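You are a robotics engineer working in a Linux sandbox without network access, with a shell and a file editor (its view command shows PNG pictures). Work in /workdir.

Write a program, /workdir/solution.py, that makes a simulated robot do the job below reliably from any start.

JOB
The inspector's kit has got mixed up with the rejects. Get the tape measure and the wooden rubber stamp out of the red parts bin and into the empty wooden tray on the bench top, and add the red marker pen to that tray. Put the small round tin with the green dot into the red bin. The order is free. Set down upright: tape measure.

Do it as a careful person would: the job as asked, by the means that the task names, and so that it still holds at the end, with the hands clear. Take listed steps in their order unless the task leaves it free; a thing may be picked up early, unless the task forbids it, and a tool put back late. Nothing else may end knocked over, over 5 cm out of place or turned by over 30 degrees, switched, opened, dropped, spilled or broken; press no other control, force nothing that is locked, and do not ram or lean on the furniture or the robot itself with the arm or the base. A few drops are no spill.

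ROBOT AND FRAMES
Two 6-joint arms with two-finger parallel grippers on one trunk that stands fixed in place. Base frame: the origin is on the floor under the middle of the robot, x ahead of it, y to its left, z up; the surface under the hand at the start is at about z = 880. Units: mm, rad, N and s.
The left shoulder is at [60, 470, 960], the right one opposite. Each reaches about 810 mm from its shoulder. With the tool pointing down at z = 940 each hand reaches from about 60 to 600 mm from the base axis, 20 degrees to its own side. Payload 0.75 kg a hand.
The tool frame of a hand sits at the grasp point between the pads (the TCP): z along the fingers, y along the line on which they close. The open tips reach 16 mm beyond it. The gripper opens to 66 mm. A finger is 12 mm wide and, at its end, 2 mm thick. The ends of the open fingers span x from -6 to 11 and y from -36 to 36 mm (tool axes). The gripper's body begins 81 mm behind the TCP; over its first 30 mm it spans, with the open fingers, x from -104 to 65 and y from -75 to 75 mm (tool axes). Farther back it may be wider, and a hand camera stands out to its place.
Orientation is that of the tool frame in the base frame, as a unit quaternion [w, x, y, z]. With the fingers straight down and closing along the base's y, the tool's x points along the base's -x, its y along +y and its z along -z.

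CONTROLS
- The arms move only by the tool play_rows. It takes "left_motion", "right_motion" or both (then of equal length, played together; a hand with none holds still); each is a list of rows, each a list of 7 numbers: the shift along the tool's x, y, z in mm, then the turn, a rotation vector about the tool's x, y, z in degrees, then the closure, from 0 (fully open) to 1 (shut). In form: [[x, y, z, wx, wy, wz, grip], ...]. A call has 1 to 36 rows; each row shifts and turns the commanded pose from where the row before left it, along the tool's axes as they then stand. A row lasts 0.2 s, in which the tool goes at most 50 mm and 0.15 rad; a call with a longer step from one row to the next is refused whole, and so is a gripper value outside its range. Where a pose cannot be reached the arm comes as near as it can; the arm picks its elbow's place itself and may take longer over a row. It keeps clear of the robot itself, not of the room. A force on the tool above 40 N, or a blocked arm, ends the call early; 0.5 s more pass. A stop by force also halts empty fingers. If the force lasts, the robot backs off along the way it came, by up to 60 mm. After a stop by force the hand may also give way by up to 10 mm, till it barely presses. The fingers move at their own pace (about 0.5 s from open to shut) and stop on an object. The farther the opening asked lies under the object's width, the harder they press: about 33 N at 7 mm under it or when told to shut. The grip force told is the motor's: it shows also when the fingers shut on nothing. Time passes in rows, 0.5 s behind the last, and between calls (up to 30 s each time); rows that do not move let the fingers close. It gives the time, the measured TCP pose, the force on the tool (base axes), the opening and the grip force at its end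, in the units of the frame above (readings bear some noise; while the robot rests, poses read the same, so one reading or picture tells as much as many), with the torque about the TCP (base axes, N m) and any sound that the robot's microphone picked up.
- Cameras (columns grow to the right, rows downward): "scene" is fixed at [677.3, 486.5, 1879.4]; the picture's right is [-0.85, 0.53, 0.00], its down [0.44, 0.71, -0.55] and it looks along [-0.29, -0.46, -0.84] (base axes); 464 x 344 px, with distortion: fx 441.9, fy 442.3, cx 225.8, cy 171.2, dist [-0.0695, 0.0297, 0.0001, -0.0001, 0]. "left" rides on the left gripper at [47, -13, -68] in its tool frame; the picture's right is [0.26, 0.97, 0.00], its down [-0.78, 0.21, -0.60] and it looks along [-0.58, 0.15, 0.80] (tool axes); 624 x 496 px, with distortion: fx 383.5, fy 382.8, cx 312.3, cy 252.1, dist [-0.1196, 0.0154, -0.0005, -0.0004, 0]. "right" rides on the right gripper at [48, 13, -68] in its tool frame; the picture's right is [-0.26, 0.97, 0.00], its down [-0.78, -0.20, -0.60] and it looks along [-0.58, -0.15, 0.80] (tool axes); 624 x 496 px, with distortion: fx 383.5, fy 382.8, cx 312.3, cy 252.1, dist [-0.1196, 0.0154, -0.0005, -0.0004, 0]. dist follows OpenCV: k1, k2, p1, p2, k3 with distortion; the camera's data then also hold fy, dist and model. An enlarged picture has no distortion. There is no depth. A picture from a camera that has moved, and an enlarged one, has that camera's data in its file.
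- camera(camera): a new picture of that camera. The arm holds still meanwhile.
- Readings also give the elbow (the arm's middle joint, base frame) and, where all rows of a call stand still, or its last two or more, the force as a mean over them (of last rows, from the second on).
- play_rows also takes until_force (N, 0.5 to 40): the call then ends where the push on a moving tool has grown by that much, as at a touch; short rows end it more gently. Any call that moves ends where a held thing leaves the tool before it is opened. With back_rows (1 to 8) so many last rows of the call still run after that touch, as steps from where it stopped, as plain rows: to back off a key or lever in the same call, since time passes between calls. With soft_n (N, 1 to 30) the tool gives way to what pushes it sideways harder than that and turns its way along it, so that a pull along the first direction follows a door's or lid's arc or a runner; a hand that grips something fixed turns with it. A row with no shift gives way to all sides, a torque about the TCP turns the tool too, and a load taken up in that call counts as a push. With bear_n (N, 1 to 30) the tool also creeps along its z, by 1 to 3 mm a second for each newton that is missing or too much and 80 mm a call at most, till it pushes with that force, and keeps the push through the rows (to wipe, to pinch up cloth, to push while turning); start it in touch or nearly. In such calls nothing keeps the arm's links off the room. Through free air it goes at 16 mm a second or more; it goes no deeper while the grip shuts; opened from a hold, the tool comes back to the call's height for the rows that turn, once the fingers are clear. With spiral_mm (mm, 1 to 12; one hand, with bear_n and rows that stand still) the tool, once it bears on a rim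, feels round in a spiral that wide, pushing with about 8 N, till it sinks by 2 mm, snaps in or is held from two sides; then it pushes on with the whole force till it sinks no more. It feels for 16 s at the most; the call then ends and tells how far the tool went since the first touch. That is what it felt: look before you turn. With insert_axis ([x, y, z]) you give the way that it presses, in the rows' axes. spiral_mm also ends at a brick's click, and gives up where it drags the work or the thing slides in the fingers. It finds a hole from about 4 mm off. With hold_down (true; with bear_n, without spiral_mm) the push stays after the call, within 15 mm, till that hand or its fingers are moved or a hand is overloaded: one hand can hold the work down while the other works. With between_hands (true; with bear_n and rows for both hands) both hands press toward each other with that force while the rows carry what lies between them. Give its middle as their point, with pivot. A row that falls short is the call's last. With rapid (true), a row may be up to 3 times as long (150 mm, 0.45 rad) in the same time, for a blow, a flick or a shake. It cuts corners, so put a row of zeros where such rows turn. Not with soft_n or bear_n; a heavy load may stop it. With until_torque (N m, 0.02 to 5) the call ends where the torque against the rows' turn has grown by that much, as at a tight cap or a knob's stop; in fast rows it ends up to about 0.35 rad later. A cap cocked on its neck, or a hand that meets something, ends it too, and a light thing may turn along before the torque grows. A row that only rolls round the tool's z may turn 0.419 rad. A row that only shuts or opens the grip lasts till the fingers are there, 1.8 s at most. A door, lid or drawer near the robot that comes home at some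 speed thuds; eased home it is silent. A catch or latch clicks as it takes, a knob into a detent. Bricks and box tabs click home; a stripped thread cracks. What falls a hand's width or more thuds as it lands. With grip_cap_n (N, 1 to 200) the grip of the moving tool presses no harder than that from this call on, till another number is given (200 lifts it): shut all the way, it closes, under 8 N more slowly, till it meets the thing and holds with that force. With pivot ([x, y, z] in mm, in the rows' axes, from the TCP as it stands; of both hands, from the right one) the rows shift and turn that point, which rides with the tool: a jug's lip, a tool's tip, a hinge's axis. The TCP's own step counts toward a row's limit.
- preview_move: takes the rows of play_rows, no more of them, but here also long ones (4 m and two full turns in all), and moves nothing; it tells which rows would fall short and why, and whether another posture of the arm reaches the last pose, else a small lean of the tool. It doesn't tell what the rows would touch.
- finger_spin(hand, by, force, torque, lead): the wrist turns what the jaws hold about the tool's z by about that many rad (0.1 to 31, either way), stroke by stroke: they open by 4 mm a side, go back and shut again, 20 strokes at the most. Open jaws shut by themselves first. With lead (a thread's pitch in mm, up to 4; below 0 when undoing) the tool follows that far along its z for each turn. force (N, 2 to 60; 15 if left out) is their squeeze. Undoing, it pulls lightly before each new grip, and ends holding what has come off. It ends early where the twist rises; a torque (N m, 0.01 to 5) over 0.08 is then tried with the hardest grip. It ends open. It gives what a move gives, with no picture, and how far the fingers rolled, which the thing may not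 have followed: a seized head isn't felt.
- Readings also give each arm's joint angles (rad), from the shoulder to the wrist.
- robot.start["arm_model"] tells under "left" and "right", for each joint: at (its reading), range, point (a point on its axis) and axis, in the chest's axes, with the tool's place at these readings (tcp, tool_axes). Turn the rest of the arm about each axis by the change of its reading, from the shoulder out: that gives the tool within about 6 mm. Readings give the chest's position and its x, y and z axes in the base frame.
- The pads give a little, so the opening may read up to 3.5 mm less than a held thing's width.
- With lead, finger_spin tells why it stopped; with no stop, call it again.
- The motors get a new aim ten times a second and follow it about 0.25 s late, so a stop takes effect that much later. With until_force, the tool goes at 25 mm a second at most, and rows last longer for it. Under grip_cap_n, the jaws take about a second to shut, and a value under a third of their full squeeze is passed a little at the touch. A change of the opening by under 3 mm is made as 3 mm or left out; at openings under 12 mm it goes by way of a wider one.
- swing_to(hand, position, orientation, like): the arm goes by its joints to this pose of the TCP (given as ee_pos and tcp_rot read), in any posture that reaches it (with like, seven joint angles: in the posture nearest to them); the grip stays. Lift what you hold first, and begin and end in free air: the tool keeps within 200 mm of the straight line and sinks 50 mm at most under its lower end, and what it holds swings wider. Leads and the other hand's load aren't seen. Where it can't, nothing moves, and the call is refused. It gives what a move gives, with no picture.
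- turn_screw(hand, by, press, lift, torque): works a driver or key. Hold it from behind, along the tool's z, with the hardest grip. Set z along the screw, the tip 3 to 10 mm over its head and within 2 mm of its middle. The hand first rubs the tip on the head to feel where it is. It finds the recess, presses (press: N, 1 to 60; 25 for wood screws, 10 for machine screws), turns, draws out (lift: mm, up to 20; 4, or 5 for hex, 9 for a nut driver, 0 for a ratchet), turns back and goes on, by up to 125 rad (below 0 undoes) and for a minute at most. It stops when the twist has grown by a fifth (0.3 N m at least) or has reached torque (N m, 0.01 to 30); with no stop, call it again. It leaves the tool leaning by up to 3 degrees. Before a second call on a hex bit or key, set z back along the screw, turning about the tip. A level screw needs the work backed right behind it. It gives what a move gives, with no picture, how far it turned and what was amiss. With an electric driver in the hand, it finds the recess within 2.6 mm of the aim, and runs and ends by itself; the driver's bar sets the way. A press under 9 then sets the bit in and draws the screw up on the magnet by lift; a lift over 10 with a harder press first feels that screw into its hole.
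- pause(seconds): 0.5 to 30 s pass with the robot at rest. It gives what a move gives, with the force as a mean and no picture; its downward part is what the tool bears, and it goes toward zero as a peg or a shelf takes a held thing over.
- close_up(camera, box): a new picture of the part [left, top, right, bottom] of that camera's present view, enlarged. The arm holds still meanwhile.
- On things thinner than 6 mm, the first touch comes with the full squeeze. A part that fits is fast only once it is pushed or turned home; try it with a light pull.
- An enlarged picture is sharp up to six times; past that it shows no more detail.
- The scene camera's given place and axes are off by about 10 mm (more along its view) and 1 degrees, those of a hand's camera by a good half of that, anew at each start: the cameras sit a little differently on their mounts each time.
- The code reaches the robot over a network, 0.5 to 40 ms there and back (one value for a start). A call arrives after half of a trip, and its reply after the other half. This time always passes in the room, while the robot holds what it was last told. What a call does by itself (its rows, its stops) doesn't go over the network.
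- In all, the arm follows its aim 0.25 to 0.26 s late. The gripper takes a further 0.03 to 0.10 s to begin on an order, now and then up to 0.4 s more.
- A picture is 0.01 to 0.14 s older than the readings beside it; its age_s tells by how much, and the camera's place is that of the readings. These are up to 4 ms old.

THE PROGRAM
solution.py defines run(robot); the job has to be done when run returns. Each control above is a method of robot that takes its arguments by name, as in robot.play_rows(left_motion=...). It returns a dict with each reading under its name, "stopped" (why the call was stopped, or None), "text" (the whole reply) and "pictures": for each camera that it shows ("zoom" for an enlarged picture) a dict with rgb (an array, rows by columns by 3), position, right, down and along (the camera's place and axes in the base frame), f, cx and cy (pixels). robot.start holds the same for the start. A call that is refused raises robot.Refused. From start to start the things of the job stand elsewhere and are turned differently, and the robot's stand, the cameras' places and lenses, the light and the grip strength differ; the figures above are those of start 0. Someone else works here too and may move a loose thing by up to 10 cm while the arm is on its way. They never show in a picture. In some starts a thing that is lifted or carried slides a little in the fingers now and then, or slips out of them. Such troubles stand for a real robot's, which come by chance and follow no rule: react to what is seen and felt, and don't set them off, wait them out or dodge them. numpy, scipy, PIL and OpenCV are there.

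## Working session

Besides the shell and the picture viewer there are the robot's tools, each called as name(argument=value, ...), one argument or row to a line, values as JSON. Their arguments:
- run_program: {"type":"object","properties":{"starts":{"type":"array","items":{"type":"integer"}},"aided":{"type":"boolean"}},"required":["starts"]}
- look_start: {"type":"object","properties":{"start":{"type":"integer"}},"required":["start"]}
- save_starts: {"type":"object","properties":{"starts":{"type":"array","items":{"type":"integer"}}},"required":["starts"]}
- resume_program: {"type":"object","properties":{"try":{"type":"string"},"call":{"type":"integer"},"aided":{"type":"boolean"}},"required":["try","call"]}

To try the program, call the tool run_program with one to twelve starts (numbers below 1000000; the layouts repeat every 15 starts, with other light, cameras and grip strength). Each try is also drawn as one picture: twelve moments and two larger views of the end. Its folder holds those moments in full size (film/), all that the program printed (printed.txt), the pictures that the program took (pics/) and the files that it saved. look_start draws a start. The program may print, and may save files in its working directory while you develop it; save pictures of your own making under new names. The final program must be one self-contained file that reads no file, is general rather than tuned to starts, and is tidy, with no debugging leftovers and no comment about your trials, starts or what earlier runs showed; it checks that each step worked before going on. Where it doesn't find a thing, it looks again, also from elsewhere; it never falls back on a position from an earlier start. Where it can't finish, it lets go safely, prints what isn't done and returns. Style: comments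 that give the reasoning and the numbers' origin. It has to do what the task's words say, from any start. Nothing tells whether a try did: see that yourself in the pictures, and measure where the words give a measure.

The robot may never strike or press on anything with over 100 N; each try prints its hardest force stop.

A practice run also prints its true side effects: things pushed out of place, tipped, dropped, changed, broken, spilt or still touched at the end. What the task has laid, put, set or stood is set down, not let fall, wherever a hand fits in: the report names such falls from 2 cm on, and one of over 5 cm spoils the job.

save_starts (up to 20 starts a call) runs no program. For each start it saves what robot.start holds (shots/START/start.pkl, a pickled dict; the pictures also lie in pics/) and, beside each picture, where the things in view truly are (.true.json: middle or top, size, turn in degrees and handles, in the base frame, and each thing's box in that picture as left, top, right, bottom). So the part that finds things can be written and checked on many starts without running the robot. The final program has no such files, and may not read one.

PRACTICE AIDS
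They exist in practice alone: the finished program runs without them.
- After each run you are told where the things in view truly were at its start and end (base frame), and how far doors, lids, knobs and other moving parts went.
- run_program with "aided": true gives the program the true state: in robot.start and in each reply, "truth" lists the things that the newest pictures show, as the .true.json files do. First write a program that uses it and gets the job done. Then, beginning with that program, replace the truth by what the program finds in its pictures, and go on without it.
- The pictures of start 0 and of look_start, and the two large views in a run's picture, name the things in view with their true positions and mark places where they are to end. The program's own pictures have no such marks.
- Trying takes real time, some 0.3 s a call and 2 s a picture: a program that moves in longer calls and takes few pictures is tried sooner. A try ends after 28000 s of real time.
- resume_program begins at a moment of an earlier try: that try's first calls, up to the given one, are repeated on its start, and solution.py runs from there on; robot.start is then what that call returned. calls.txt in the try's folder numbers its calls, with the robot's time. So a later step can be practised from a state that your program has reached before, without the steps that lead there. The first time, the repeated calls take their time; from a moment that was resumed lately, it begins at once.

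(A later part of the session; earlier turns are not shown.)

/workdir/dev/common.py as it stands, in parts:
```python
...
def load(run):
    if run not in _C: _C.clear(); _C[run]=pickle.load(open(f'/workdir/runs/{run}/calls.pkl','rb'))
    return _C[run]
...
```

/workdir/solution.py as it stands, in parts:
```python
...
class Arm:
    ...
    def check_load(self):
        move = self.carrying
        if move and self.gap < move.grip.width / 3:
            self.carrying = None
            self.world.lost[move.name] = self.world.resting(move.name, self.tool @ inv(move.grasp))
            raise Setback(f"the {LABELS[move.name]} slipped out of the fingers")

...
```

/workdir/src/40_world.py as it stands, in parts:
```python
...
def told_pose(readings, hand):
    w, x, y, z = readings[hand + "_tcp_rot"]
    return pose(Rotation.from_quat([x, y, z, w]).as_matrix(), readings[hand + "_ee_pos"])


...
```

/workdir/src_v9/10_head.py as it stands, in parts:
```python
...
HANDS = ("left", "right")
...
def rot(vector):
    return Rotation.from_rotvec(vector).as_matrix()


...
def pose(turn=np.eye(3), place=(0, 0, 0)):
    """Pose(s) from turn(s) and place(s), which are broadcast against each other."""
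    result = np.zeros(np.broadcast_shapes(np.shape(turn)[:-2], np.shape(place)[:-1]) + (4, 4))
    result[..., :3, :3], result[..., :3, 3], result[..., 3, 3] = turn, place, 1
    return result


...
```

View /workdir/viz/f329.png

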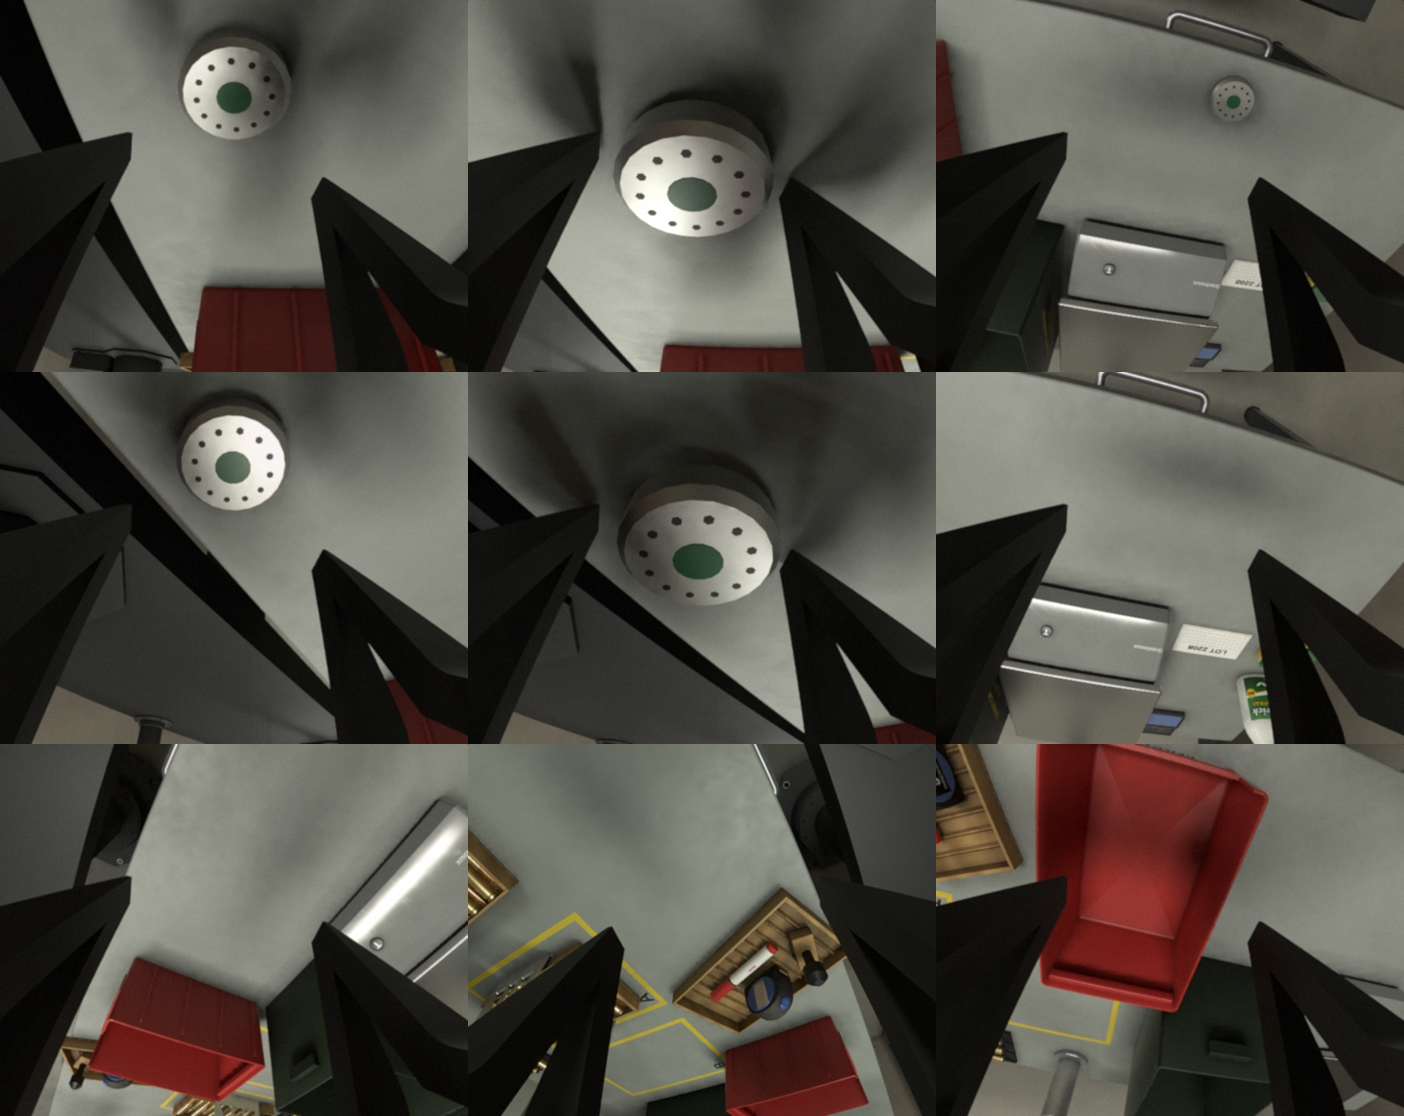

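```bash
cd /workdir && for d in runs/*/; do n=$(grep -c slipped $d/printed.txt 2>/dev/null); if [ "$n" != "" ] && [ "$n" != 0 ]; then echo "$(basename $d): $(grep slipped $d/printed.txt | sed 's/ slipped out of the fingers//; s/the //' | tr '\n' ',') $( [ -f $d/trace.txt ] && echo trace)"; fi; done; ls -d runs/* | wc -l; sed -n 1008,1130p solution.py
```

```text
012_start16: tape measure, trace
013_start31: tin,tin,tin,tin, trace
015_start18: tin, trace
015_start31: tin, trace
016_start38: tape measure, trace
018_start104: tape measure,tape measure, trace
018_start47: tin, trace
018_start49: tin, trace
019_start204: tin, 
026_start210: tape measure, trace
026_start219: tape measure, trace
027_start220: rubber stamp, trace
027_start221: tin, trace
027_start222: rubber stamp, trace
027_start223: tin, trace
027_start224: tape measure, trace
027_start226: tape measure, trace
027_start227: tape measure, trace
033_start227: tape measure,tape measure, trace
035_start230: rubber stamp, trace
035_start231: tape measure, trace
035_start232: marker pen, trace
035_start233: tape measure, trace
035_start234: tin, trace
035_start235: tin, trace
037_start236: tin, trace
037_start244: tape measure,tape measure,tape measure,tape measure,tape measure,tin, trace
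038_start300: tape measure,tape measure, 
038_start307: tin,tin, 
041_start300: tape measure,tape measure, trace
042_start244: tin, trace
043_start300: tape measure, trace
045_start230: tape measure, trace
045_start242: tape measure, trace
045_start245: tape measure, trace
045_start246: tape measure, trace
045_start247: tape measure, trace
045_start248: tape measure, trace
048_start311: tin, 
048_start315: tape measure, 
049_start320: tin, 
049_start322: marker pen,tin, 
049_start324: tin, 
049_start326: tin, 
049_start329: tin,tin, 
173
        if name in LANDMARKS:
            parts, step = [Solid(CORNERS[name], parts[0].colour)], 20
        for part in parts:
            for pixel in blobs(view, evidence[part.colour], part):
                frames = []
                for frame in turns:
                    frame = self.resting(name, raised(frame, BENCH_Z))
                    centre = apply(frame, part.corners).mean(0)
                    shift = view.at_height(pixel, centre[2]) - centre
                    frames.append(self.resting(name, pose(place=shift) @ frame))
                if name in LANDMARKS:  # they are often partly hidden, which shifts their patch
                    frames = [seed for frame in frames for seed in self.around(name, frame, 30)]
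                verdicts.append(self.matcher(view, name, frames, 3 * step, evidence).search(
                    frames, self.slides(name), step, step / 2))
        verdicts = [verdict for verdict in verdicts if self.is_possible(name, verdict.frame)]
        return [verdict.frame for verdict in sorted(verdicts, key=lambda v: -v.score)[:3]]

    def find(self, view, name):
        """The verdict on the thing's pose, if it shows anywhere on the bench in this view. That
        takes better evidence than keeping track of it, and more still if it is to have fallen."""
        evidence, verdicts = evidence_for(view, name, self.poses, self.anchor), [NOTHING]
        for k, stance in enumerate([np.eye(3)] + FALLEN.get(name, []) * (name in self.last_poses)):
            for frame in self.candidates(view, name, stance, evidence):
                verdict = self.refine(view, name, frame, evidence)
                if verdict.share > 0.6:
                    verdicts.append(verdict._replace(score=verdict.score - 0.15 * (k > 0)))
        best = self.best_of(name, verdicts)
        return best if best.quality > CONVINCING[name] else NOTHING


# ---------------------------------------------------------------------------------- planning

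ALL_ROUND, LENGTHWISE = np.radians(np.arange(0, 360, 15)), np.array([0, np.pi])
LEANS = np.radians(np.arange(-45, 30, 5))  # beyond +25 degrees the thing is out of the picture
# A thing's width between the pads, and the opening for coming down on it. The holds are poses on
# it, at the pads' middle and with y along the closing line; each has a cost. With a run-up, the
# fingers come down farther from the thing's middle by that share, and then move in.
Grip = namedtuple("Grip", "width opening holds costs run_up")


def plain_grip(width, opening, turns, costs_by_place):
    holds = [flat_pose(*place, turns) for place in costs_by_place]
    costs = np.repeat(list(costs_by_place.values()), len(turns))
    return Grip(width, opening, np.concatenate(holds), costs, 0.0)


# Tall things are held above their middle, so that they hang upright, but deep enough to stay in
# the fingers if they slide. On flat ones the tips stay some 3 mm off the ground.
GRIPS = {
    "tape": plain_grip(32.0, 58.0, LENGTHWISE, {(0, 0, 35): 0, (0, 0, 39): 4, (0, 0, 49): 60}),
    "stamp": plain_grip(25.5, 50.0, ALL_ROUND, {(0, 0, 46): 0, (0, 0, 52): 10, (0, 0, 58): 14}),
    "pen": plain_grip(16.0, 44.0, LENGTHWISE, {(3, 0, 8): 0, (-25, 0, 8): 4, (35, 0, 8): 4}),
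    "tin": plain_grip(52.0, FULL_GAP, ALL_ROUND, {(0, 0, 7.5): 0}),
}
# On its side the tape measure is wider than the hand opens. It is taken at the top or at either
# end, across the longest chord that fits (65 mm), as its rim slants least there: about 15 degrees.
CHORD_GRIP = Grip(65.0, FULL_GAP, np.concatenate([
    pose(about(1, angle), MIDDLES["tape"]) @ flat_pose(0, 0, out, LENGTHWISE + np.pi / 2)
    for angle, out in zip(np.radians([0, 107, -107]), (13.5, 17, 17))]), np.zeros(6), 0.75)
# The pads touch a standing stamp's knob from beside its neck too, but not a lying one's.
KNOB_GRIP = plain_grip(25.5, 50.0, ALL_ROUND, {(0, 0, 60): 0})
SLIDES = {"tape": 28.0, "stamp": 28.0, "pen": 12.0, "tin": 12.0}  # any more and it is let go
# They are searched for in this order: the tape measure's black case could pass for the stamp.
GOALS = {"pen": "tray", "tape": "tray", "stamp": "tray", "tin": "bin"}
# The flat pen goes in before the tall things stand in the way, and the bin is empty when the tin
# comes. Within a stage the order is planned.
STAGES = (("pen",), ("tape", "stamp"), ("tin",))
# Preferred spots in the containers (y toward the left arm), which leave room for the others.
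SPOTS = {"pen": (0, -38), "tape": (0, 28), "stamp": (0, 28), "tin": (0, 0)}
LENGTH = np.arange(-90, 91, 12.0)  # places along a container
LEAST_ROOM = 3.0  # the calibrated hand is within about 2 mm of its aim
HOVER = 55.0  # above a grasp, this keeps the tips over every thing's top
RUN_IN = 20.0  # a descent this long has every joint moving against its friction
RELAY_COST = 12.0  # a second grasp is as bad as having only 7 mm of room
Move = namedtuple("Move", "cost name hand grip grasp spot")


def grip_for(name, frame):
    fallen = {"tape": CHORD_GRIP, "stamp": KNOB_GRIP} if frame[2, 2] < 0.9 else {}
    return fallen.get(name, GRIPS[name])


def release_gap(grip):
    return min(grip.width + 16, FULL_GAP)


def run_up(name, grip, grasps):
    """Where the hand comes down for these grasps, in the thing's frame as they are."""
    outward = apply(grasps, PAD[None])[..., 0, :] - MIDDLES[name]
    return pose(place=grip.run_up * outward) @ grasps


def crowding(room):
    """The cost of passing this near to something: it begins at 16 mm and is steep under 9."""
    cost = (np.maximum(16 - room, 0) / 4) ** 2 + np.maximum(9 - room, 0) ** 2
    return np.where(room < LEAST_ROOM, np.inf, cost)


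def strain(hand, tools):
    """A cost that keeps the arm off its limits and the fingers near the vertical."""
    q, reach = inverse(hand, tools)
    cost = (3 * (1 + tools[..., 2, 2]) + (np.maximum(reach - 560, 0) / 17) ** 2
            + (np.maximum(330 - reach, 0) / 30) ** 2 + (np.maximum(0.8 - q[..., 4], 0) / 0.2) ** 2
            + (np.maximum(np.abs(q[..., 5]) - 2.5, 0) / 0.3) ** 2 + 0.05 * np.abs(q[..., 5]))
    return np.where(reachable(hand, tools), cost, np.inf)


def nearer_hand(frame):
    return "left" if frame[1, 3] > 0 else "right"


def upright(frame):
    return pose(place=frame[:3, 3])


def stance_for(name, frame):
    """A thing as it rests in this pose, but along x and with its middle over the origin."""
    turn = about(2, -yaw_of(frame)) @ frame[:3, :3]
    lowest = (CORNERS[name] @ turn.T)[:, 2].min()
    return pose(turn, -np.r_[(turn @ MIDDLES[name])[:2], lowest])


class Planner:
```

```bash
cd /workdir && sed -n 1130,1384p solution.py
```

```text
class Planner:
    """Chooses grasps, set-downs and ways for moving one thing among all the others."""

    CELL, ORIGIN, SIZE = 2.5, np.array([140.0, -680.0, BENCH_Z]), (224, 544, 152)

    def __init__(self, world, name=None):
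        """Fills a grid over the bench with the distance to the nearest obstacle, up to 30 mm.
        Floors are left out, as fingertips and things are meant to come close to them."""
        self.world, self.name = world, name
        self.field = np.full(self.SIZE, 30, np.float32)
        obstacles = [(frame, solid) for other, frame in world.last_poses.items()
                     if other != name for solid in SHAPES[other][other in LANDMARKS:]]
        if world.anchor is not None:
            obstacles += [(world.anchor, solid) for solid in EQUIPMENT]
        for frame, solid in obstacles:
            corners = apply(frame, solid.corners)
            low, high = self.cell(corners.min(0) - 30), self.cell(corners.max(0) + 30) + 1
            x, y, z = np.ix_(*(start + self.CELL * np.arange(a, b)
                               for start, a, b in zip(self.ORIGIN, low, high)))
            gap = reduce(np.maximum, (np.float32(a * x + b * y) + np.float32(c * z + d)
                                      for a, b, c, d in solid.planes @ inv(frame)))
            part = self.field[tuple(map(slice, low, high))]
            np.minimum(part, gap, out=part)

    def cell(self, points):
        cells = ((points - self.ORIGIN) / self.CELL + 0.5).astype(np.int32)
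        return np.clip(cells, 0, np.array(self.SIZE) - 1)

    def room(self, frames, points):
        """For each frame, how far the points that ride with it stay from all obstacles."""
        return np.concatenate([
            self.field[tuple(self.cell(apply(batch, points)).T)].min(0)
            for batch in np.split(frames, range(200, len(frames), 200))])

    def hand_room(self, tools, grip, gap):
        """The hand's room on its way straight down to the poses, and while it shuts there."""
        rooms = [self.room(raised(tools, height), hand_points(gap)) for height in (0, 25, 50)]
        rooms += [self.room(tools, finger_points(between))
                  for between in np.arange(grip.width, gap, 12)]
        above_floors = apply(tools, HAND_BODY)[..., 2].min(-1) - BENCH_Z - FLOORS["tray"]
        return np.min(rooms + [above_floors], axis=0)

    def grasp_room(self, frame, grip, grasps):
        """The hand's room for taking the thing from a pose by these grasps."""
        stations = [grasps, run_up(self.name, grip, grasps)][:2 if grip.run_up else 1]
        return np.min([self.hand_room(frame @ at, grip, grip.opening) for at in stations], axis=0)

    def grasps(self, frame, grip):
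        """Tool poses that shut the fingers level on the thing, by hold and lean, and costs."""
        holds = (frame @ grip.holds)[:, None]
        yaws = np.arctan2(-holds[..., 0, 1], holds[..., 1, 1])
        tools = pointing_down(holds[..., :3, 3], yaws, LEANS) @ pose(place=-PAD)
        costs = np.where(np.abs(holds[..., 2, 1]) < 0.05, grip.costs[:, None], np.inf)
        for tried in self.world.tried:  # glare or a blind spot would spoil a like try again
            same_lean = np.abs(tools[..., 2, 0] - tried[2, 0]) < 0.2
            same_turn = tools[..., :3, 1] @ tried[:3, 1] > 0.9
            costs = costs + (distance(tools, tried) < 30) * (4 * same_lean + 4 * same_turn)
        return tools, costs

    def container_spots(self, frame, band=LENGTH):
        """Poses inside its container for the thing taken from a pose, with their costs."""
        goal = GOALS[self.name]
        container = self.world.last_poses[goal]
        if (SHOULDER["left"] - container[:3, 3]) @ container[:3, 1] < 0:
            container = container @ flat_pose(0, 0, 0, np.pi)
        x, y, yaw = combinations(band, np.arange(-48, 49, 8), ALL_ROUND)
        stance = stance_for(self.name, upright(frame) if self.name == "tape" else frame)
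        local = flat_pose(x, y, FLOORS[goal], yaw) @ stance
        inside = (np.abs(apply(local, CORNERS[self.name])[..., :2]) < INSIDE[goal]).all((1, 2))
        spots = container @ local
        cost = np.linalg.norm((np.c_[x, y] - SPOTS[self.name]) * [1, 2], axis=1) / 40
        cost += np.sin(yaw) ** 2 * {"pen": 10, "tape": 3, "stamp": 1, "tin": 0}[self.name]
        # Along a single rib of the tray a thing may lean, which the tape measure must not.
        cost[np.abs(np.cos(yaw)) < 0.3] += {"tape": np.inf, "stamp": 8}.get(self.name, 0)
        # The tray may overhang the bench, and must not be pressed down out there.
        inside &= (inv(self.world.anchor) @ spots)[:, 0, 3] > BENCH_FRONT + 15
        return spots[inside], cost[inside]

    def brink(self, spots, least):
        """The cost of leaving the thing this near to the bench's edge, over which it may topple."""
        local = apply(inv(self.world.anchor) @ spots, CORNERS[self.name])
        margin = local[..., 0].min(1) - BENCH_FRONT
        return np.where(margin > least, (np.maximum(60 - margin, 0) / 16) ** 2, np.inf)

    def bench_spots(self, frame, hands):
        """Poses on the open bench, with costs that keep them near these arms and off the edge."""
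        x, y, yaw = combinations(np.arange(BENCH_FRONT + 35, 100, 15), np.arange(-450, 300, 15),
                                 ALL_ROUND[::2])
        spots = self.world.anchor @ flat_pose(x, y, 0, yaw) @ stance_for(self.name, frame)
        far = np.max([distance(spots, pose(place=SHOULDER[hand])) for hand in hands], axis=0)
        cost = np.maximum(far - 560, 0) / 20 + self.brink(spots, 15)
        free = (cost < np.inf) & (far < (660 if len(hands) > 1 else 450))
        free[free] = [self.world.container_of(self.name, spot) is None for spot in spots[free]]
        if grip_for(self.name, frame) is CHORD_GRIP:  # a hand will lean in from its top
            to_foot = np.arctan2(-spots[:, 1, 2], -spots[:, 0, 2])
            cost += 10 * (1 - np.cos(to_foot))
            for lean in np.radians([25, 45]):
                tools = pointing_down((spots @ CHORD_GRIP.holds[0])[:, :3, 3], to_foot, lean)
                cost[free] += crowding(self.room(tools[free], hand_points(FULL_GAP)[::4]))
        elif self.name in ("tape", "pen"):  # a hand leans along their length
            cost += 4 * np.cos(yaw_of(spots)) ** 2
        return spots[free], (cost + distance(spots, frame) / 200)[free]

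    def best_set_down(self, hand, frame, grip, grasps, costs, spots, spot_costs):
        """The cheapest pair of a grasp and a spot, as (cost, grasp, spot). A long roll of the
        wrist between the two poses costs too, as it swings the thing over in a leaning hand."""
        spot_costs = spot_costs + crowding(np.min(
            [self.room(raised(spots, height), SHELLS[self.name]) for height in (0, 60)], axis=0))
        spots, spot_costs = spots[spot_costs < np.inf], spot_costs[spot_costs < np.inf]
        i, j = combinations(np.flatnonzero(costs < np.inf), np.arange(len(spots)))
        tools = spots[j] @ grasps[i]
        roll = inverse(hand, tools)[0][:, 5] - inverse(hand, frame @ grasps)[0][i, 5]
        base = costs[i] + spot_costs[j] + strain(hand, tools) + roll ** 2 * (1.02 + tools[:, 2, 2])
        bound = base.copy()
        fit = bound < np.inf
        bound[fit] += crowding(self.room(tools[fit], HAND_BODY[::30]))  # quick and too lenient
        order, best = np.argsort(bound), (np.inf, None, None)
        for batch in np.split(order, range(50, len(order), 50)):
            if not len(batch) or bound[batch[0]] >= best[0]:
                break
            total = base[batch] + crowding(self.hand_room(tools[batch], grip, release_gap(grip)))
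            if total.min() < best[0]:
                k = batch[total.argmin()]
                best = total.min(), grasps[i[k]], spots[j[k]]
        return best

    def best_move(self, frame, spots, spot_costs, grip=None):
        """The hand, the grasp and the spot that serve best to move the thing from a pose."""
        grip = grip or grip_for(self.name, frame)
        moves = [Move(np.inf, self.name, None, grip, None, None)]
        tools, hold_costs = self.grasps(frame, grip)
        grasps = inv(frame) @ tools
        for hand in HANDS:
            costs = hold_costs + strain(hand, tools)
            fit = costs < np.inf
            if fit.any():
                costs[fit] += crowding(self.grasp_room(frame, grip, grasps[fit]))
                enough = {"tin": 1, "stamp": 4}.get(self.name)  # of the holds on a round thing
                costs[costs > np.sort(costs, axis=0)[:enough][-1]] = np.inf
                cost, grasp, spot = self.best_set_down(
                    hand, frame, grip, grasps.reshape(-1, 4, 4), costs.ravel(), spots, spot_costs)
                moves.append(Move(cost, self.name, hand, grip, grasp, spot))
        return min(moves, key=lambda move: move.cost)

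    @cached_property
    def relays(self):
        """The best moves to the open bench: to where the other hand can take the thing over, and
        to where the same hand can grip it anew at another lean."""
        frame = self.world.poses[self.name]
        return [self.best_move(frame, *self.bench_spots(frame, hands))
                for hands in (HANDS, [nearer_hand(frame)])]

    def best_route(self, homes):
        """The cost and the moves that take the thing to one of these spots, with their costs,
        directly or by way of the bench."""
        frame = self.world.poses[self.name]
        direct = self.best_move(frame, *homes)
        cost, route = direct.cost, [direct]
        for first in self.relays if cost > RELAY_COST else []:
            if first.cost + RELAY_COST < cost:
                second = self.best_move(first.spot, *homes)
                if first.cost + RELAY_COST + second.cost < cost:
                    cost, route = first.cost + RELAY_COST + second.cost, [first, second]
        return cost, route

    def best_way_home(self, band=LENGTH):
        return self.best_route(self.container_spots(self.world.poses[self.name], band))

    def best_drag(self):
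        """The move that slides the lying tape measure, under the shut fingertips, to where the
        hand has the most room for a chord grip. The tips are aimed 8 mm too low, so that the soft
        arm presses with some 10 N, and they hold better than the ground does."""
        frame, hand = self.world.poses["tape"], hand_points(FULL_GAP)[::4]
        x, y = combinations(*[np.arange(-48, 49, 6)] * 2)
        spots, halfway = (flat_pose(x * share, y * share, 0, 0) @ frame for share in (1, 0.5))
        grasps = inv(frame) @ self.grasps(frame, CHORD_GRIP)[0][:, LEANS > -0.1].reshape(-1, 4, 4)
        rooms = [np.minimum(self.room(spots @ grasp, hand), self.room(spots @ entry, hand))
                 for grasp, entry in zip(grasps, run_up("tape", CHORD_GRIP, grasps))]
        costs = 3 * crowding(np.max(rooms, axis=0)) + self.brink(spots, 0) + np.hypot(x, y) / 20
        costs[self.room(halfway, SHELLS["tape"]) < -2] = np.inf
        costs[np.hypot(x, y) < 11 * is_leaning(frame)] = np.inf  # it only sinks flat if it slides
        on_top = flat_pose(*middle_of("tape", frame) + [0, 0, 12], ALL_ROUND)
        tips = Grip(0.0, 0.0, inv(frame) @ on_top, np.zeros(len(on_top)), 0.0)
        return self.best_move(frame, spots, costs, tips)

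    def way(self, hand, start, end, body, load):
        """The legs from start to end: up, across and down, as low as leaves 22 mm of room.
        Body and load are points in the tool frame; the load may hang lower than it should."""
        best, lowest = (-np.inf, None), max(start[2, 3], end[2, 3])
        for extra, pull in zip(*combinations(np.arange(0, max(1210 - lowest, 1), 15), (0, 100))):
            up, down = (shaft(hand, tool, lowest + extra - tool[2, 3]) for tool in (start, end))
            across = path_between(hand, up[-1], down[-1])
            if pull:  # a bow toward the robot, away from the tall equipment
                via = within_reach(hand, pose(place=(-pull, 0, 0)) @ across[len(across) // 2])
                across = path_between(hand, up[-1], via) + path_between(hand, via, down[-1])
            tools = np.array(up[-1:] + across)
            room = self.room(tools, body).min()
            if len(load):
                room = min(room, self.room(tools, load).min(),
                           self.room(raised(tools, -SLIDES[self.name]), load).min() + 12)
            if room > best[0]:
                best = room, (up, across, down[::-1])
            if room >= 22:
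                break
        return best[1]


def next_move(world, names):
    """The first move of the cheapest plan for these things; None if none can be moved. Only a
    small part of the tray may be in an arm's reach, and the first thing must not block it for
    the second, so each order is tried with the first thing in each quarter of the tray."""
    plans = []
    for first in names:
        others = [name for name in names if name != first]
        planner = Planner(world, first)
        for band in np.split(LENGTH, 4 if others else 1):
            plans.append((*planner.best_way_home(band), others))
    best = (np.inf, None)
    for cost, route, others in sorted(plans, key=lambda plan: plan[0]):
        if cost < best[0]:
            supposed = world.supposing(route[0].name, route[-1].spot)
            cost += sum(min(Planner(supposed, name).best_way_home()[0], 1000) for name in others)
            best = min(best, (cost, route[0]), key=lambda plan: plan[0])
    return best[1]


def rescue_move(world):
    """The next move for a tape measure that has toppled, if there is one. It is stood up on the
    bench by a hand that takes it at a lean and rolls half round. From close quarters it is first
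    taken out and laid down, and before that slid off the walls if the fingers need room."""
    frame = world.poses["tape"]
    if grip_for("tape", frame) is not CHORD_GRIP:
        return None
    planner = Planner(world, "tape")
    cost, route = planner.best_route(planner.bench_spots(upright(frame), [nearer_hand(frame)]))
    cost += 10 * RELAY_COST * is_leaning(frame)  # it would slide away from under the fingers
    if cost > 5 * RELAY_COST:
        drag = planner.best_drag()
        if drag.cost < cost and distance(drag.spot, frame) > 10:
            return drag
    return route[0] if cost < np.inf else None


# -------------------------------------------------------------------------------------- arms

# How far a joint trails its command, fitted to the readings: half its dead band, and what each
# mm of the wrist's overhang adds to the shoulder's dead band and to its sag.
SLACK = np.array([0.002, 0.006, 0.005, 0.002, 0.002, 0.002])
SLACK_PER_MM, SAG_PER_MM = np.outer([2.3e-5, -7e-5], [0, 1, 0, 0, 0, 0])


class Setback(Exception):
    """A step did not work out; the thing has to be looked at and planned for anew."""
```

```bash
cd /workdir && for r in 015_start18 015_start31 018_start47 018_start49 027_start221 027_start223 035_start234 035_start235 037_start236 037_start244; do echo "#### $r"; n=$(grep -n "tin slipped" runs/$r/trace.txt | head -1 | cut -d: -f1); sed -n "$((n-9)),$((n+22))p" runs/$r/trace.txt | grep -E "move|SETBACK|TRUTH tin|sight tin|opening|STOPPED|TEXT" | cut -c1-170 | head -12; done; grep -n "BENCH_FRONT\b" solution.py | head -3; grep -n -A14 "^EQUIPMENT" solution.py
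```

```text
#### 015_start18
[156]    sight tin [301. 301. 887.] 0 tilt 0 q1.95 s1.00 
[157]    TRUTH tin [304.0, 302.0, 887.0] -58.0 0 880.0
[157] opening left 0 -> 49.4 33.0
[158]    TRUTH tin [302.0, 304.0, 909.0] -58.0 0 902.0 | held-model [ 3.  3. -1.] tilt 0 gap 49.4
[158] move left [301.5 301.6 924.5] yaw75 lean10 side-0 err [-2.4  1.8 -2.8] 0.4deg calls 1 gap 49.4 F [ -1.   1. -10.]
[159] STOPPED stopped in row 5 (left hand): the held thing left the tool; the commanded pose is now the measured one
[159]    TRUTH tin [301.0, 300.0, 887.0] -60.0 0 880.0 | held-model [  3.  -2. -95.] tilt 0 gap 0.0
[159] SETBACK reach the tin slipped out of the fingers
[160] opening left 16.0 -> 16.0 0.1
[161] move left [ 298.7  304.4 1059.1] yaw74 lean10 side-0 err [-3.4  1.7  1.9] 1.2deg calls 1 gap 16.0 F [ -0.   1. -10.]
[162] opening left 66.0 -> 65.9 0.2
[163] move left [ 295.4  306.  1135. ] yaw74 lean11 side1 err [0.5 1.3 0.1] 0.5deg calls 1 gap 65.9 F [-10.   9. -13.]
#### 015_start31
[158] move left [433.8 309.5 899. ] yaw-30 lean10 side0 err [ 0.8 -0.1 -0.1] 0.4deg calls 1 gap 65.5 F [ 3. -1.  7.]
[159]    sight tin [432.  310.5 887. ] 0 tilt 0 q1.88 s1.00 
[160] opening left 0 -> 49.4 33.5
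[161]    TRUTH tin [432.0, 306.0, 908.0] -132.0 0 900.0 | held-model [ 1. -5.  1.] tilt 0 gap 49.4
[161] move left [434.8 309.4 923.8] yaw-30 lean10 side-0 err [-2.   0.5 -4.4] 0.3deg calls 1 gap 49.4 F [ -1.   1. -11.]
[162] STOPPED stopped in row 7 (left hand): the held thing left the tool; the commanded pose is now the measured one
[162]    TRUTH tin [431.0, 303.0, 887.0] -145.0 0 880.0 | held-model [   1.   -9. -114.] tilt 1 gap 0.0
[162] SETBACK reach the tin slipped out of the fingers
[163] opening left 16.0 -> 16.1 0.0
[164] move left [ 432.5  311.2 1078.2] yaw-30 lean9 side-0 err [-0.1  1.5  4.1] 1.3deg calls 1 gap 16.1 F [-14.   5. -10.]
[165] opening left 66.0 -> 66.0 0.1
[166] move left [ 432.6  312.9 1135. ] yaw-29 lean10 side1 err [-0.7  0.5 -0.2] 0.5deg calls 1 gap 66.0 F [-15.   7. -12.]
#### 018_start47
[129] opening left 0 -> 49.3 30.0
[130]    TRUTH tin [390.0, 335.0, 908.0] -75.0 1 900.0 | held-model [ 2.  2. -0.] tilt 1 gap 49.3
[130] move left [390.7 330.2 923.9] yaw-30 lean10 side-0 err [-0.9  1.6 -3.7] 0.9deg calls 1 gap 49.3 F [ -1.   0. -11.]
[131]    TRUTH tin [389.0, 339.0, 1033.0] -74.0 1 1025.0 | held-model [  2.   2. -10.] tilt 1 gap 49.0
[131] move left [ 389.8  331.8 1055. ] yaw-30 lean9 side-0 err [-0.9  3.9  0.2] 1.0deg calls 1 gap 49.0 F [ -0.   1. -11.]
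[132] STOPPED stopped in row 11 (left hand): the held thing left the tool; the commanded pose is now the measured one
[132] TEXT heard: thud
[132]    TRUTH tin [408.0, 408.0, 887.0] -149.0 0 880.0 | held-model [   4.  253. -161.] tilt 2 gap 0.0
[132] SETBACK reach the tin slipped out of the fingers
[133] opening left 16.0 -> 16.0 0.0
[134] move left [ 403.7  153.  1124.9] yaw-100 lean8 side0 err [-1.9 -2.   3.7] 1.0deg calls 1 gap 16.0 F [-18.  16. -17.]
[135] opening left 66.0 -> 65.8 0.1
#### 018_start49
[141]    sight tin [350. 313. 887.] 0 tilt 0 q1.95 s0.89 
[142] opening left 66.0 -> 65.7 0.1
[143] move left [350.9 313.5 913.2] yaw30 lean15 side0 err [-1.1  0.7  0.1] 0.4deg calls 1 gap 65.7 F [ 2. -2.  7.]
[144] move left [350.9 313.5 899.2] yaw30 lean15 side-0 err [0.4 0.1 1.1] 0.3deg calls 1 gap 65.7 F [1. 0. 6.]
[145]    sight tin [350. 313. 887.] 0 tilt 0 q1.58 s1.00 
[146] opening left 0 -> 49.8 32.1
[147] STOPPED stopped in row 5 (left hand): the held thing left the tool; the commanded pose is now the measured one
[147]    TRUTH tin [342.0, 318.0, 887.0] 135.0 0 880.0 | held-model [ -8.   5. -24.] tilt 1 gap 0.0
[147] SETBACK reach the tin slipped out of the fingers
[148] opening left 16.0 -> 16.0 0.0
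[149] move left [351.3 312.8 988. ] yaw30 lean15 side0 err [-2.3 -0.7 -2.7] 0.6deg calls 1 gap 16.0 F [ 2.  0. -8.]
[150] opening left 66.0 -> 65.9 0.0
#### 027_start221
[186] opening left 0 -> 49.3 30.4
[187]    TRUTH tin [444.0, 284.0, 907.0] -28.0 1 899.0 | held-model [1. 2. 0.] tilt 1 gap 49.3
[187] move left [446.2 280.9 924.6] yaw-45 lean15 side-0 err [-2.1  0.9 -5.6] 0.7deg calls 1 gap 49.3 F [  0.  -1. -10.]
[188]    TRUTH tin [446.0, 288.0, 1043.0] -27.0 1 1035.0 | held-model [1. 1. 0.] tilt 1 gap 49.3
[188] move left [ 444.1  281.7 1055.2] yaw-45 lean14 side-0 err [ 1.9  4.3 -0.5] 0.8deg calls 1 gap 49.3 F [ -2.  -1. -10.]
[189] TEXT heard: thud
[189]    TRUTH tin [419.0, 103.0, 891.0] 51.0 180 884.0 | held-model [  11.   58. -161.] tilt 1 gap 64.3
[190] SETBACK reach the tin slipped out of the fingers
[191] opening left 16.0 -> 16.0 0.0
[192] move left [ 407.7   42.6 1129.4] yaw-89 lean22 side7 err [-4.6 -1.4  6.1] 1.1deg calls 1 gap 16.0 F [ -2.   2. -10.]
[193] opening left 66.0 -> 65.9 0.0
[194] move left [ 328.    63.6 1135. ] yaw-0 lean4 side-6 err [-0.2  2.2  5.3] 0.8deg calls 1 gap 65.9 F [-8. 13. -8.]
#### 027_start223
[123] opening left 0 -> 50.3 33.4
[124]    TRUTH tin [467.0, 259.0, 906.0] -11.0 0 899.0 | held-model [-1. -2.  0.] tilt 1 gap 50.3
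[124] move left [469.7 260.7 923.7] yaw-45 lean25 side-0 err [-2.6  1.3 -5.8] 0.6deg calls 1 gap 50.3 F [  1.  -0. -11.]
[125]    TRUTH tin [469.0, 261.0, 1044.0] -11.0 0 1037.0 | held-model [-2. -2.  1.] tilt 1 gap 50.3
[125] move left [ 467.1  262.  1055.2] yaw-45 lean24 side-0 err [ 2.9  1.5 -0.2] 0.2deg calls 1 gap 50.3 F [  1.  -1. -10.]
[126] TEXT heard: thud
[126]    TRUTH tin [435.0, 418.0, 887.0] 60.0 180 880.0 | held-model [  16.  283. -162.] tilt 0 gap 64.3
[127] SETBACK reach the tin slipped out of the fingers
[128] opening left 16.0 -> 16.0 0.0
[129] move left [ 417.9  134.8 1126.1] yaw-56 lean25 side0 err [-0.8  1.8  5.3] 0.9deg calls 1 gap 16.0 F [-13.  12. -12.]
[130] opening left 66.0 -> 65.9 0.1
[131] move left [ 339.5  154.1 1135. ] yaw0 lean0 side0 err [ 0.2 -0.5  2. ] 0.3deg calls 1 gap 65.9 F [-13.  16. -15.]
#### 035_start234
[158] opening left 66.0 -> 65.6 0.0
[161] move left [306.5 305.4 913.2] yaw60 lean15 side0 err [-0.7  0.4 -1.7] 0.4deg calls 3 gap 65.6 F [ 8. -7. -2.]
[163] move left [306.5 305.4 899.2] yaw60 lean15 side0 err [0.  0.  0.2] 0.3deg calls 2 gap 65.6 F [ 0. -3.  8.]
[164]    sight tin [305.  303.5 887. ] 0 tilt 0 q1.96 s0.99 
[165]    TRUTH tin [316.0, 301.0, 887.0] -176.0 1 880.0
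[165] opening left 0 -> 50.6 24.4
[166] STOPPED stopped in row 5 (left hand): the held thing left the tool; the commanded pose is now the measured one
[166]    TRUTH tin [316.0, 302.0, 887.0] -174.0 0 880.0 | held-model [ 10.  -4. -22.] tilt 0 gap 0.0
[166] SETBACK reach the tin slipped out of the fingers
[167] opening left 16.0 -> 16.0 0.0
[168] move left [306.1 307.3 986.3] yaw60 lean15 side0 err [-2.1  3.8 -2.8] 1.2deg calls 1 gap 16.0 F [ -0.  -1. -10.]
[169] opening left 66.0 -> 65.9 0.1
#### 035_start235
[188] opening left 0 -> 50.5 26.1
[189]    TRUTH tin [368.0, 201.0, 908.0] -164.0 1 900.0 | held-model [ 4. -4. -1.] tilt 1 gap 50.5
[189] move left [365.4 203.2 925.1] yaw-75 lean15 side0 err [-0.7  1.  -3.8] 0.5deg calls 1 gap 50.5 F [  0.  -0. -10.]
[190]    TRUTH tin [367.0, 200.0, 1041.0] -164.0 0 1034.0 | held-model [ 3. -4. -2.] tilt 1 gap 50.5
[190] move left [ 364.7  204.2 1055.2] yaw-75 lean14 side-0 err [-0.9 -0.8 -0.5] 0.5deg calls 1 gap 50.5 F [  1.  -0. -10.]
[191] TEXT heard: thud
[191]    TRUTH tin [387.0, 345.0, 887.0] -168.0 0 880.0 | held-model [ -26.  270. -161.] tilt 0 gap 63.6
[192] SETBACK reach the tin slipped out of the fingers
[193] opening left 16.0 -> 16.0 0.0
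[194] move left [ 413.8   72.4 1125.2] yaw-87 lean19 side3 err [-2.2 -0.2  1.4] 0.3deg calls 1 gap 16.0 F [ 22. -21.  16.]
[195] opening left 66.0 -> 65.9 0.0
[196] move left [ 333.9   93.8 1135. ] yaw-0 lean1 side-1 err [-0.1 -1.6  0.3] 0.5deg calls 1 gap 65.9 F [ -9.  14. -11.]
#### 037_start236
[188] move left [447.  280.7 899. ] yaw-60 lean10 side0 err [0.4 0.3 0.8] 0.2deg calls 1 gap 65.7 F [ 4. -1.  7.]
[189]    sight tin [446.5 281.  887. ] 0 tilt 0 q1.89 s1.00 
[190] opening left 0 -> 50.5 22.9
[191]    TRUTH tin [445.0, 284.0, 905.0] -27.0 1 898.0 | held-model [-0.  0. -1.] tilt 1 gap 50.5
[191] move left [447.3 280.8 924.2] yaw-60 lean10 side-0 err [-0.8  1.4 -6.4] 0.7deg calls 1 gap 50.5 F [ -1.   0. -11.]
[192] STOPPED stopped in row 6 (left hand): the held thing left the tool; the commanded pose is now the measured one
[192]    TRUTH tin [451.0, 289.0, 887.0] -34.0 0 880.0 | held-model [  6.   2. -91.] tilt 1 gap 0.0
[192] SETBACK reach the tin slipped out of the fingers
[193] opening left 16.0 -> 16.0 0.0
[194] move left [ 445.6  284.6 1055.4] yaw-59 lean10 side-0 err [0.8 3.9 1.9] 2.0deg calls 1 gap 16.0 F [ -0.  -0. -10.]
[195] opening left 66.0 -> 66.1 0.1
[196] move left [ 446.   288.3 1135. ] yaw-58 lean9 side1 err [-1.2  0.2  2.7] 0.3deg calls 1 gap 66.1 F [-18.   8. -15.]
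#### 037_start244
[373]    sight tin [349.5 312.5 887. ] 0 tilt 0 q1.93 s1.00 
[374]    TRUTH tin [342.0, 318.0, 887.0] 132.0 0 880.0
[374] opening left 0 -> 49.8 23.7
[375]    TRUTH tin [341.0, 319.0, 909.0] 132.0 0 902.0 | held-model [-8.  5. -0.] tilt 0 gap 49.8
[375] move left [352.2 312.7 924.3] yaw-30 lean10 side-0 err [-0.9  0.5 -2.8] 0.3deg calls 1 gap 49.8 F [  1.   1. -10.]
[376] STOPPED stopped in row 4 (left hand): the held thing left the tool; the commanded pose is now the measured one
[376]    TRUTH tin [348.0, 318.0, 887.0] 142.0 0 880.0 | held-model [ -1.   4. -77.] tilt 0 gap 0.0
[376] SETBACK reach the tin slipped out of the fingers
[377] opening left 16.0 -> 16.0 0.1
[378] move left [ 350.7  313.1 1040.5] yaw-30 lean10 side-0 err [-1.6  0.8 -0.9] 0.4deg calls 1 gap 16.0 F [ 1. -0. -9.]
[379] opening left 66.0 -> 65.8 0.1
[380] move left [ 349.2  313.9 1135. ] yaw-30 lean10 side-1 err [-0.8  0.2  1.1] 0.2deg calls 1 gap 65.8 F [-10.   6. -12.]
206:BENCH_FRONT = -170.0  # in that frame too
584:    bench = view.mask([apply(anchor, box((BENCH_FRONT, 150), (-800, 500), [0]))])
1205:        inside &= (inv(self.world.anchor) @ spots)[:, 0, 3] > BENCH_FRONT + 15
203:EQUIPMENT = [Solid(box((111, 450), (50, 600), (0, 190))),  # green can, scale
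204-             Solid(box((205, 450), (-470, -270), (0, 340))),  # metal frame
205-             Solid(box((150, 450), (-900, 50), (0, 45)))]  # filled trays
206-BENCH_FRONT = -170.0  # in that frame too
207-LANDMARKS = ("bin", "tray")
208-LABELS = {"tape": "tape measure", "stamp": "rubber stamp", "pen": "marker pen", "tin": "tin"}
209-
210-# The hand in the tool frame. The fingers were fitted to their outlines in the hand cameras,
211-# the rest was measured in close-ups of the scene camera.
212-FULL_GAP = 66.0
213-PAD = np.array([4.0, 0.0, 11.0])  # the middle between the pads, 5 mm behind the tips
214-HAND_BODY = np.vstack([Solid(corners).shell(9) for corners in (
215-    box((-20, 20), (-75, 75), (-105, -81)),  # rail
216-    box((-35, 35), (-45, 45), (-106, -102)),  # plate behind the rail
217-    box((41, 65), (-22, 22), (-91, -69)),  # hand camera, on either side of the middle
```

```bash
cd /workdir && sed -n '/^def reachable/,/^# ----/p' solution.py | head -90; cat dev/t72.py | head -40; python3 - <<'E'
import pickle,sys
sys.path.insert(0,'.')
import solution
try:
    w=pickle.load(open('dev/worlds.pkl','rb')); print(type(w),len(w)); k=list(w)[0]; print(k, type(w[k]) if isinstance(w,dict) else '')
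except Exception as e: print(e)
E
ls runs/037_start236
```

```text
def reachable(hand, tools):
    q, reach = inverse(hand, tools)
    return ((reach < WRIST_REACH) & (q[..., 4] > MIN_PITCH) & (q[..., 4] < MAX_PITCH)
            & (np.abs(q[..., 5]) < MAX_ROLL))


def pointing_down(place, yaw, lean=0.0):
    """Tool pose(s) with the hand camera looking toward yaw and the fingers leaning that way."""
    return pose(about(2, yaw) @ about(1, np.pi - np.asarray(lean)), place)


def within_reach(hand, tool):
    """The pose, with the fingers leaned away from the shoulder as far as reaching it takes."""
    out = tool[:2, 3] - SHOULDER[hand][:2]
    step = rot(np.array([out[1], -out[0], 0]) / np.linalg.norm(out) * 0.01)
    tool = tool.copy()
    for _ in range(80):
        q, reach = inverse(hand, tool)
        if reach < WRIST_REACH + 1 and q[4] < MAX_PITCH + 0.02:
            break
        tool[:3, :3] = step @ tool[:3, :3]
    return tool


def with_roll(hand, tool, roll):
    """The pose, turned about its own z so that the wrist's roll joint stands at roll."""
    return tool @ pose(about(2, MIRROR[hand] * (roll - inverse(hand, tool)[0][5])))


def shaft(hand, tool, height, step=15.0):
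    """Poses from tool straight up, which keep its turn for as long as the arm can."""
    return [within_reach(hand, raised(tool, h))
            for h in np.linspace(0, height, int(height / step) + 2)]


def path_between(hand, start, end, step=25.0):
    """Poses after start on a straight line to end. The roll goes by its joint, which cannot
    pass half a turn, and 0.12 rad a pose leaves room under a row's limit of 0.15."""
    rolls = inverse(hand, np.array([start, end]))[0][:, 5]
    axis = np.cross(start[:3, 2], end[:3, 2])
    swing = axis / (np.linalg.norm(axis) + 1e-9) * np.arccos(min(start[:3, 2] @ end[:3, 2], 1))
    count = int(max(distance(start, end) / step,
                    (abs(rolls[1] - rolls[0]) + np.linalg.norm(swing)) / 0.12)) + 1
    path = []
    for t in np.linspace(0, 1, count + 1)[1:]:
        tool = pose(rot(t * swing) @ start[:3, :3], (1 - t) * start[:3, 3] + t * end[:3, 3])
        path.append(with_roll(hand, within_reach(hand, tool), (1 - t) * rolls[0] + t * rolls[1]))
    return path


# ---------------------------------------------------------------------------------- pictures
from common import *
D=[x for f in sorted(glob.glob('mv_*.pkl')) for x in pickle.load(open(f,'rb'))]
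def ok(f,t):
    tilt=np.degrees(np.arccos(f[2,2].clip(-1,1))); return abs(tilt-t['tilt'])<20 and np.linalg.norm(middle_of('tape',f)-t['centre'])<14
def rule(K,weight):
    def key(c):
        q=[(c[1],c[2])]+[(a,b*weight) for a,b in c[3][-K:]][:K]
        return sum(a*b for a,b in q)/sum(b for a,b in q)
    return key
def worst(K): return lambda c:min([c[1]]+[a for a,b in c[3][-K:] if b>0.4])
for name,key in [('single',lambda c:c[1])]+[(f'mean{K} w{w}',rule(K,w)) for K in(1,2,3) for w in(.5,1)]+[('worst3',worst(3))]:
    bad=[]; n=0
    for run,k,t,C in D:
        C=[c for c in C if c[1]>1.15]
        if not C: continue
        n+=1; b=max(C,key=key)
        if not ok(b[0],t): bad.append(f"{run[:3]}{run[-3:]}:{k}"+('' if any(ok(c[0],t) for c in C) else '*'))
    print(name,n,len(bad),' '.join(bad))
No module named 'cat'
calls.pkl
calls.txt
film
film.png
ov
pics
printed.txt
solution.py
trace.txt
```

```bash
cd /workdir && cat dev/common.py | head -20; cat > dev/t80.py <<'E'
from common import *
for f in sorted(glob.glob('../runs/03[57]_*/calls.pkl')):
    calls=pickle.load(open(f,'rb')); last=calls[0][2]; out=[]; n=0
    for k,kw,r in calls[1:]:
        if k=='world': continue
        n+=1
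        if k=='play_rows':
            hand=[h for h in HANDS if h+'_motion' in kw][0]
            if last[hand+'_finger_force']>10 and last[hand+'_finger_gap']>8:
                T=told_pose(last,hand); P=[T[:3,3]]
                for row in kw[hand+'_motion']:
                    T=T@pose(rot(np.radians(row[3:6])),row[:3]); P.append(T[:3,3])
                P=np.array(P)
                if np.linalg.norm(P[-1,:2]-P[0,:2])>60:
                    line=np.linspace(P[0],P[-1],50); bow=max(np.linalg.norm(line-p,axis=1).min() for p in P)
                    out.append(f"g{last[hand+'_finger_gap']:.0f} x{P[0,0]:.0f}>{P[:,0].min():.0f}>{P[-1,0]:.0f} z{P[0,2]:.0f}"+(' BOW' if bow>50 else ''))
        last=r
    print(f.split('/')[2][4:],' | '.join(out))
E
cd dev && python3 t80.py
```

```text
import sys, pickle, time, glob
sys.path.insert(0,'/workdir/dev')
src=''.join(open(f).read() for f in sorted(glob.glob('/workdir/src/*.py')))
src=src.replace("        # The containers and the tin's dot are told","        self.means = np.array([0, edges, main, second, seen[3] / (sizes[3] + 1)])\n        # The containers and the tin's dot are told").replace("        return best if best.quality","        self.best = best\n        return best if best.quality")
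open('/workdir/dev/cat.py','w').write(src)
from cat import *
World.__init__.__defaults__=({},)
def grid(ims,n,scale=1,path='/workdir/viz/a.png'):
    H=max(i.shape[0] for i in ims);W=max(i.shape[1] for i in ims)
    ims=[np.pad(i,((0,H-i.shape[0]),(0,W-i.shape[1]),(0,0))) for i in ims]; ims+=[np.zeros_like(ims[0])]*(-len(ims)%n)
    g=np.vstack([np.hstack(ims[k:k+n]) for k in range(0,len(ims),n)])
    cv2.imwrite(path,cv2.resize(g,None,fx=scale,fy=scale,interpolation=cv2.INTER_AREA))
def bgr(v): return ((255*np.clip(v.rgb[:,:,::-1]/255.,0,1)**0.7).astype(np.uint8)*v.valid[...,None]).copy()
def draw(v,bodies,im=None,col=(0,255,0),spacing=3):
    if im is None: im=bgr(v)
    X,N=v.outline(bodies,spacing)
    for u in v.project(X): cv2.circle(im,tuple(np.round(u).astype(int)),0,col,-1)
    return im
def tr(r,name,key='centre'):
    for t in r['truth']:Traceback (most recent call last):
  File "/workdir/dev/t80.py", line 9, in <module>
    if last[hand+'_finger_force']>10 and last[hand+'_finger_gap']>8:
       ~~~~^^^^^^^^^^^^^^^^^^^^^^
KeyError: 'right_finger_force'
```

```bash
cd /workdir/dev && sed -i 's/        last=r$/        last={**last,**r}/' t80.py && python3 t80.py
```

```text
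start230 g16 x542>417>417 z957 | g26 x507>330>330 z1135
start231 g16 x411>362>362 z956 | g32 x371>369>369 z1098 | g32 x378>365>365 z1105 | g32 x362>353>353 z1104 | g24 x464>282>282 z1114 | g50 x374>374>406 z1055
start232 g19 x340>340>380 z953 | g17 x370>370>379 z955 | g32 x379>350>350 z1104 | g25 x467>437>437 z1118 | g51 x346>346>423 z1054
start233 g16 x473>416>416 z957 | g26 x459>349>349 z1123 | g32 x372>368>368 z1106 | g32 x369>369>395 z1121 | g32 x394>394>416 z1123 | g50 x461>410>410 z1064
start234 g16 x359>359>418 z957 | g32 x373>372>382 z1100 | g25 x457>414>414 z1113 | g25 x447>365>365 z1117 | g25 x427>346>346 z1107 | g25 x414>346>346 z1129 | g32 x387>387>413 z1124 | g50 x309>309>408 z1058
start235 g16 x361>361>411 z957 | g32 x371>371>429 z1092 | g32 x437>379>379 z1104 | g32 x373>334>334 z1099 | g24 x466>268>296 z1107 BOW | g25 x300>300>437 z1086 | g50 x364>364>412 z1058 | g50 x382>382>413 z1056
start236 g16 x454>380>380 z957 | g25 x469>407>407 z1101 | g26 x405>306>306 z1102 | g32 x384>229>289 z1093 BOW | g32 x283>283>365 z999 | g50 x451>407>407 z1056
start243 g16 x499>433>433 z954 | g32 x379>375>375 z1090 | g32 x379>370>370 z1090 | g32 x373>372>379 z1091 | g32 x377>377>381 z1106 | g24 x471>406>406 z1102 | g24 x405>332>332 z1114 | g49 x304>304>405 z1053
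start244 g16 x502>416>416 z971 | g32 x384>384>390 z1089 | g26 x459>433>433 z1123 | g65 x436>353>353 z1015 | g32 x350>340>340 z1098 | g50 x352>352>417 z1056
start245 g16 x497>407>407 z956 | g32 x424>340>340 z1104 | g25 x509>447>447 z1109 | g51 x427>427>484 z1057
start246 g16 x486>366>366 z956 | g33 x374>369>369 z1100 | g32 x378>368>368 z1106 | g32 x362>353>353 z1096 | g26 x467>283>283 z1112 | g50 x375>375>407 z1056
start247 g16 x444>414>414 z965 | g32 x377>346>346 z1104 | g25 x466>438>438 z1118 | g49 x350>350>376 z1053
start248 g19 x443>385>385 z958 | g32 x381>378>388 z1098 | g32 x390>389>399 z1110 | g32 x397>397>402 z1123 | g25 x458>366>366 z1117 | g50 x470>401>401 z1057
start249 g16 x359>359>417 z957 | g24 x458>370>370 z1121 | g24 x450>365>365 z1114 | g24 x448>362>362 z1115 | g24 x441>355>355 z1110 | g24 x421>346>346 z1114 | g32 x375>369>369 z1101 | g32 x374>374>398 z1125 | g49 x307>307>408 z1053
```

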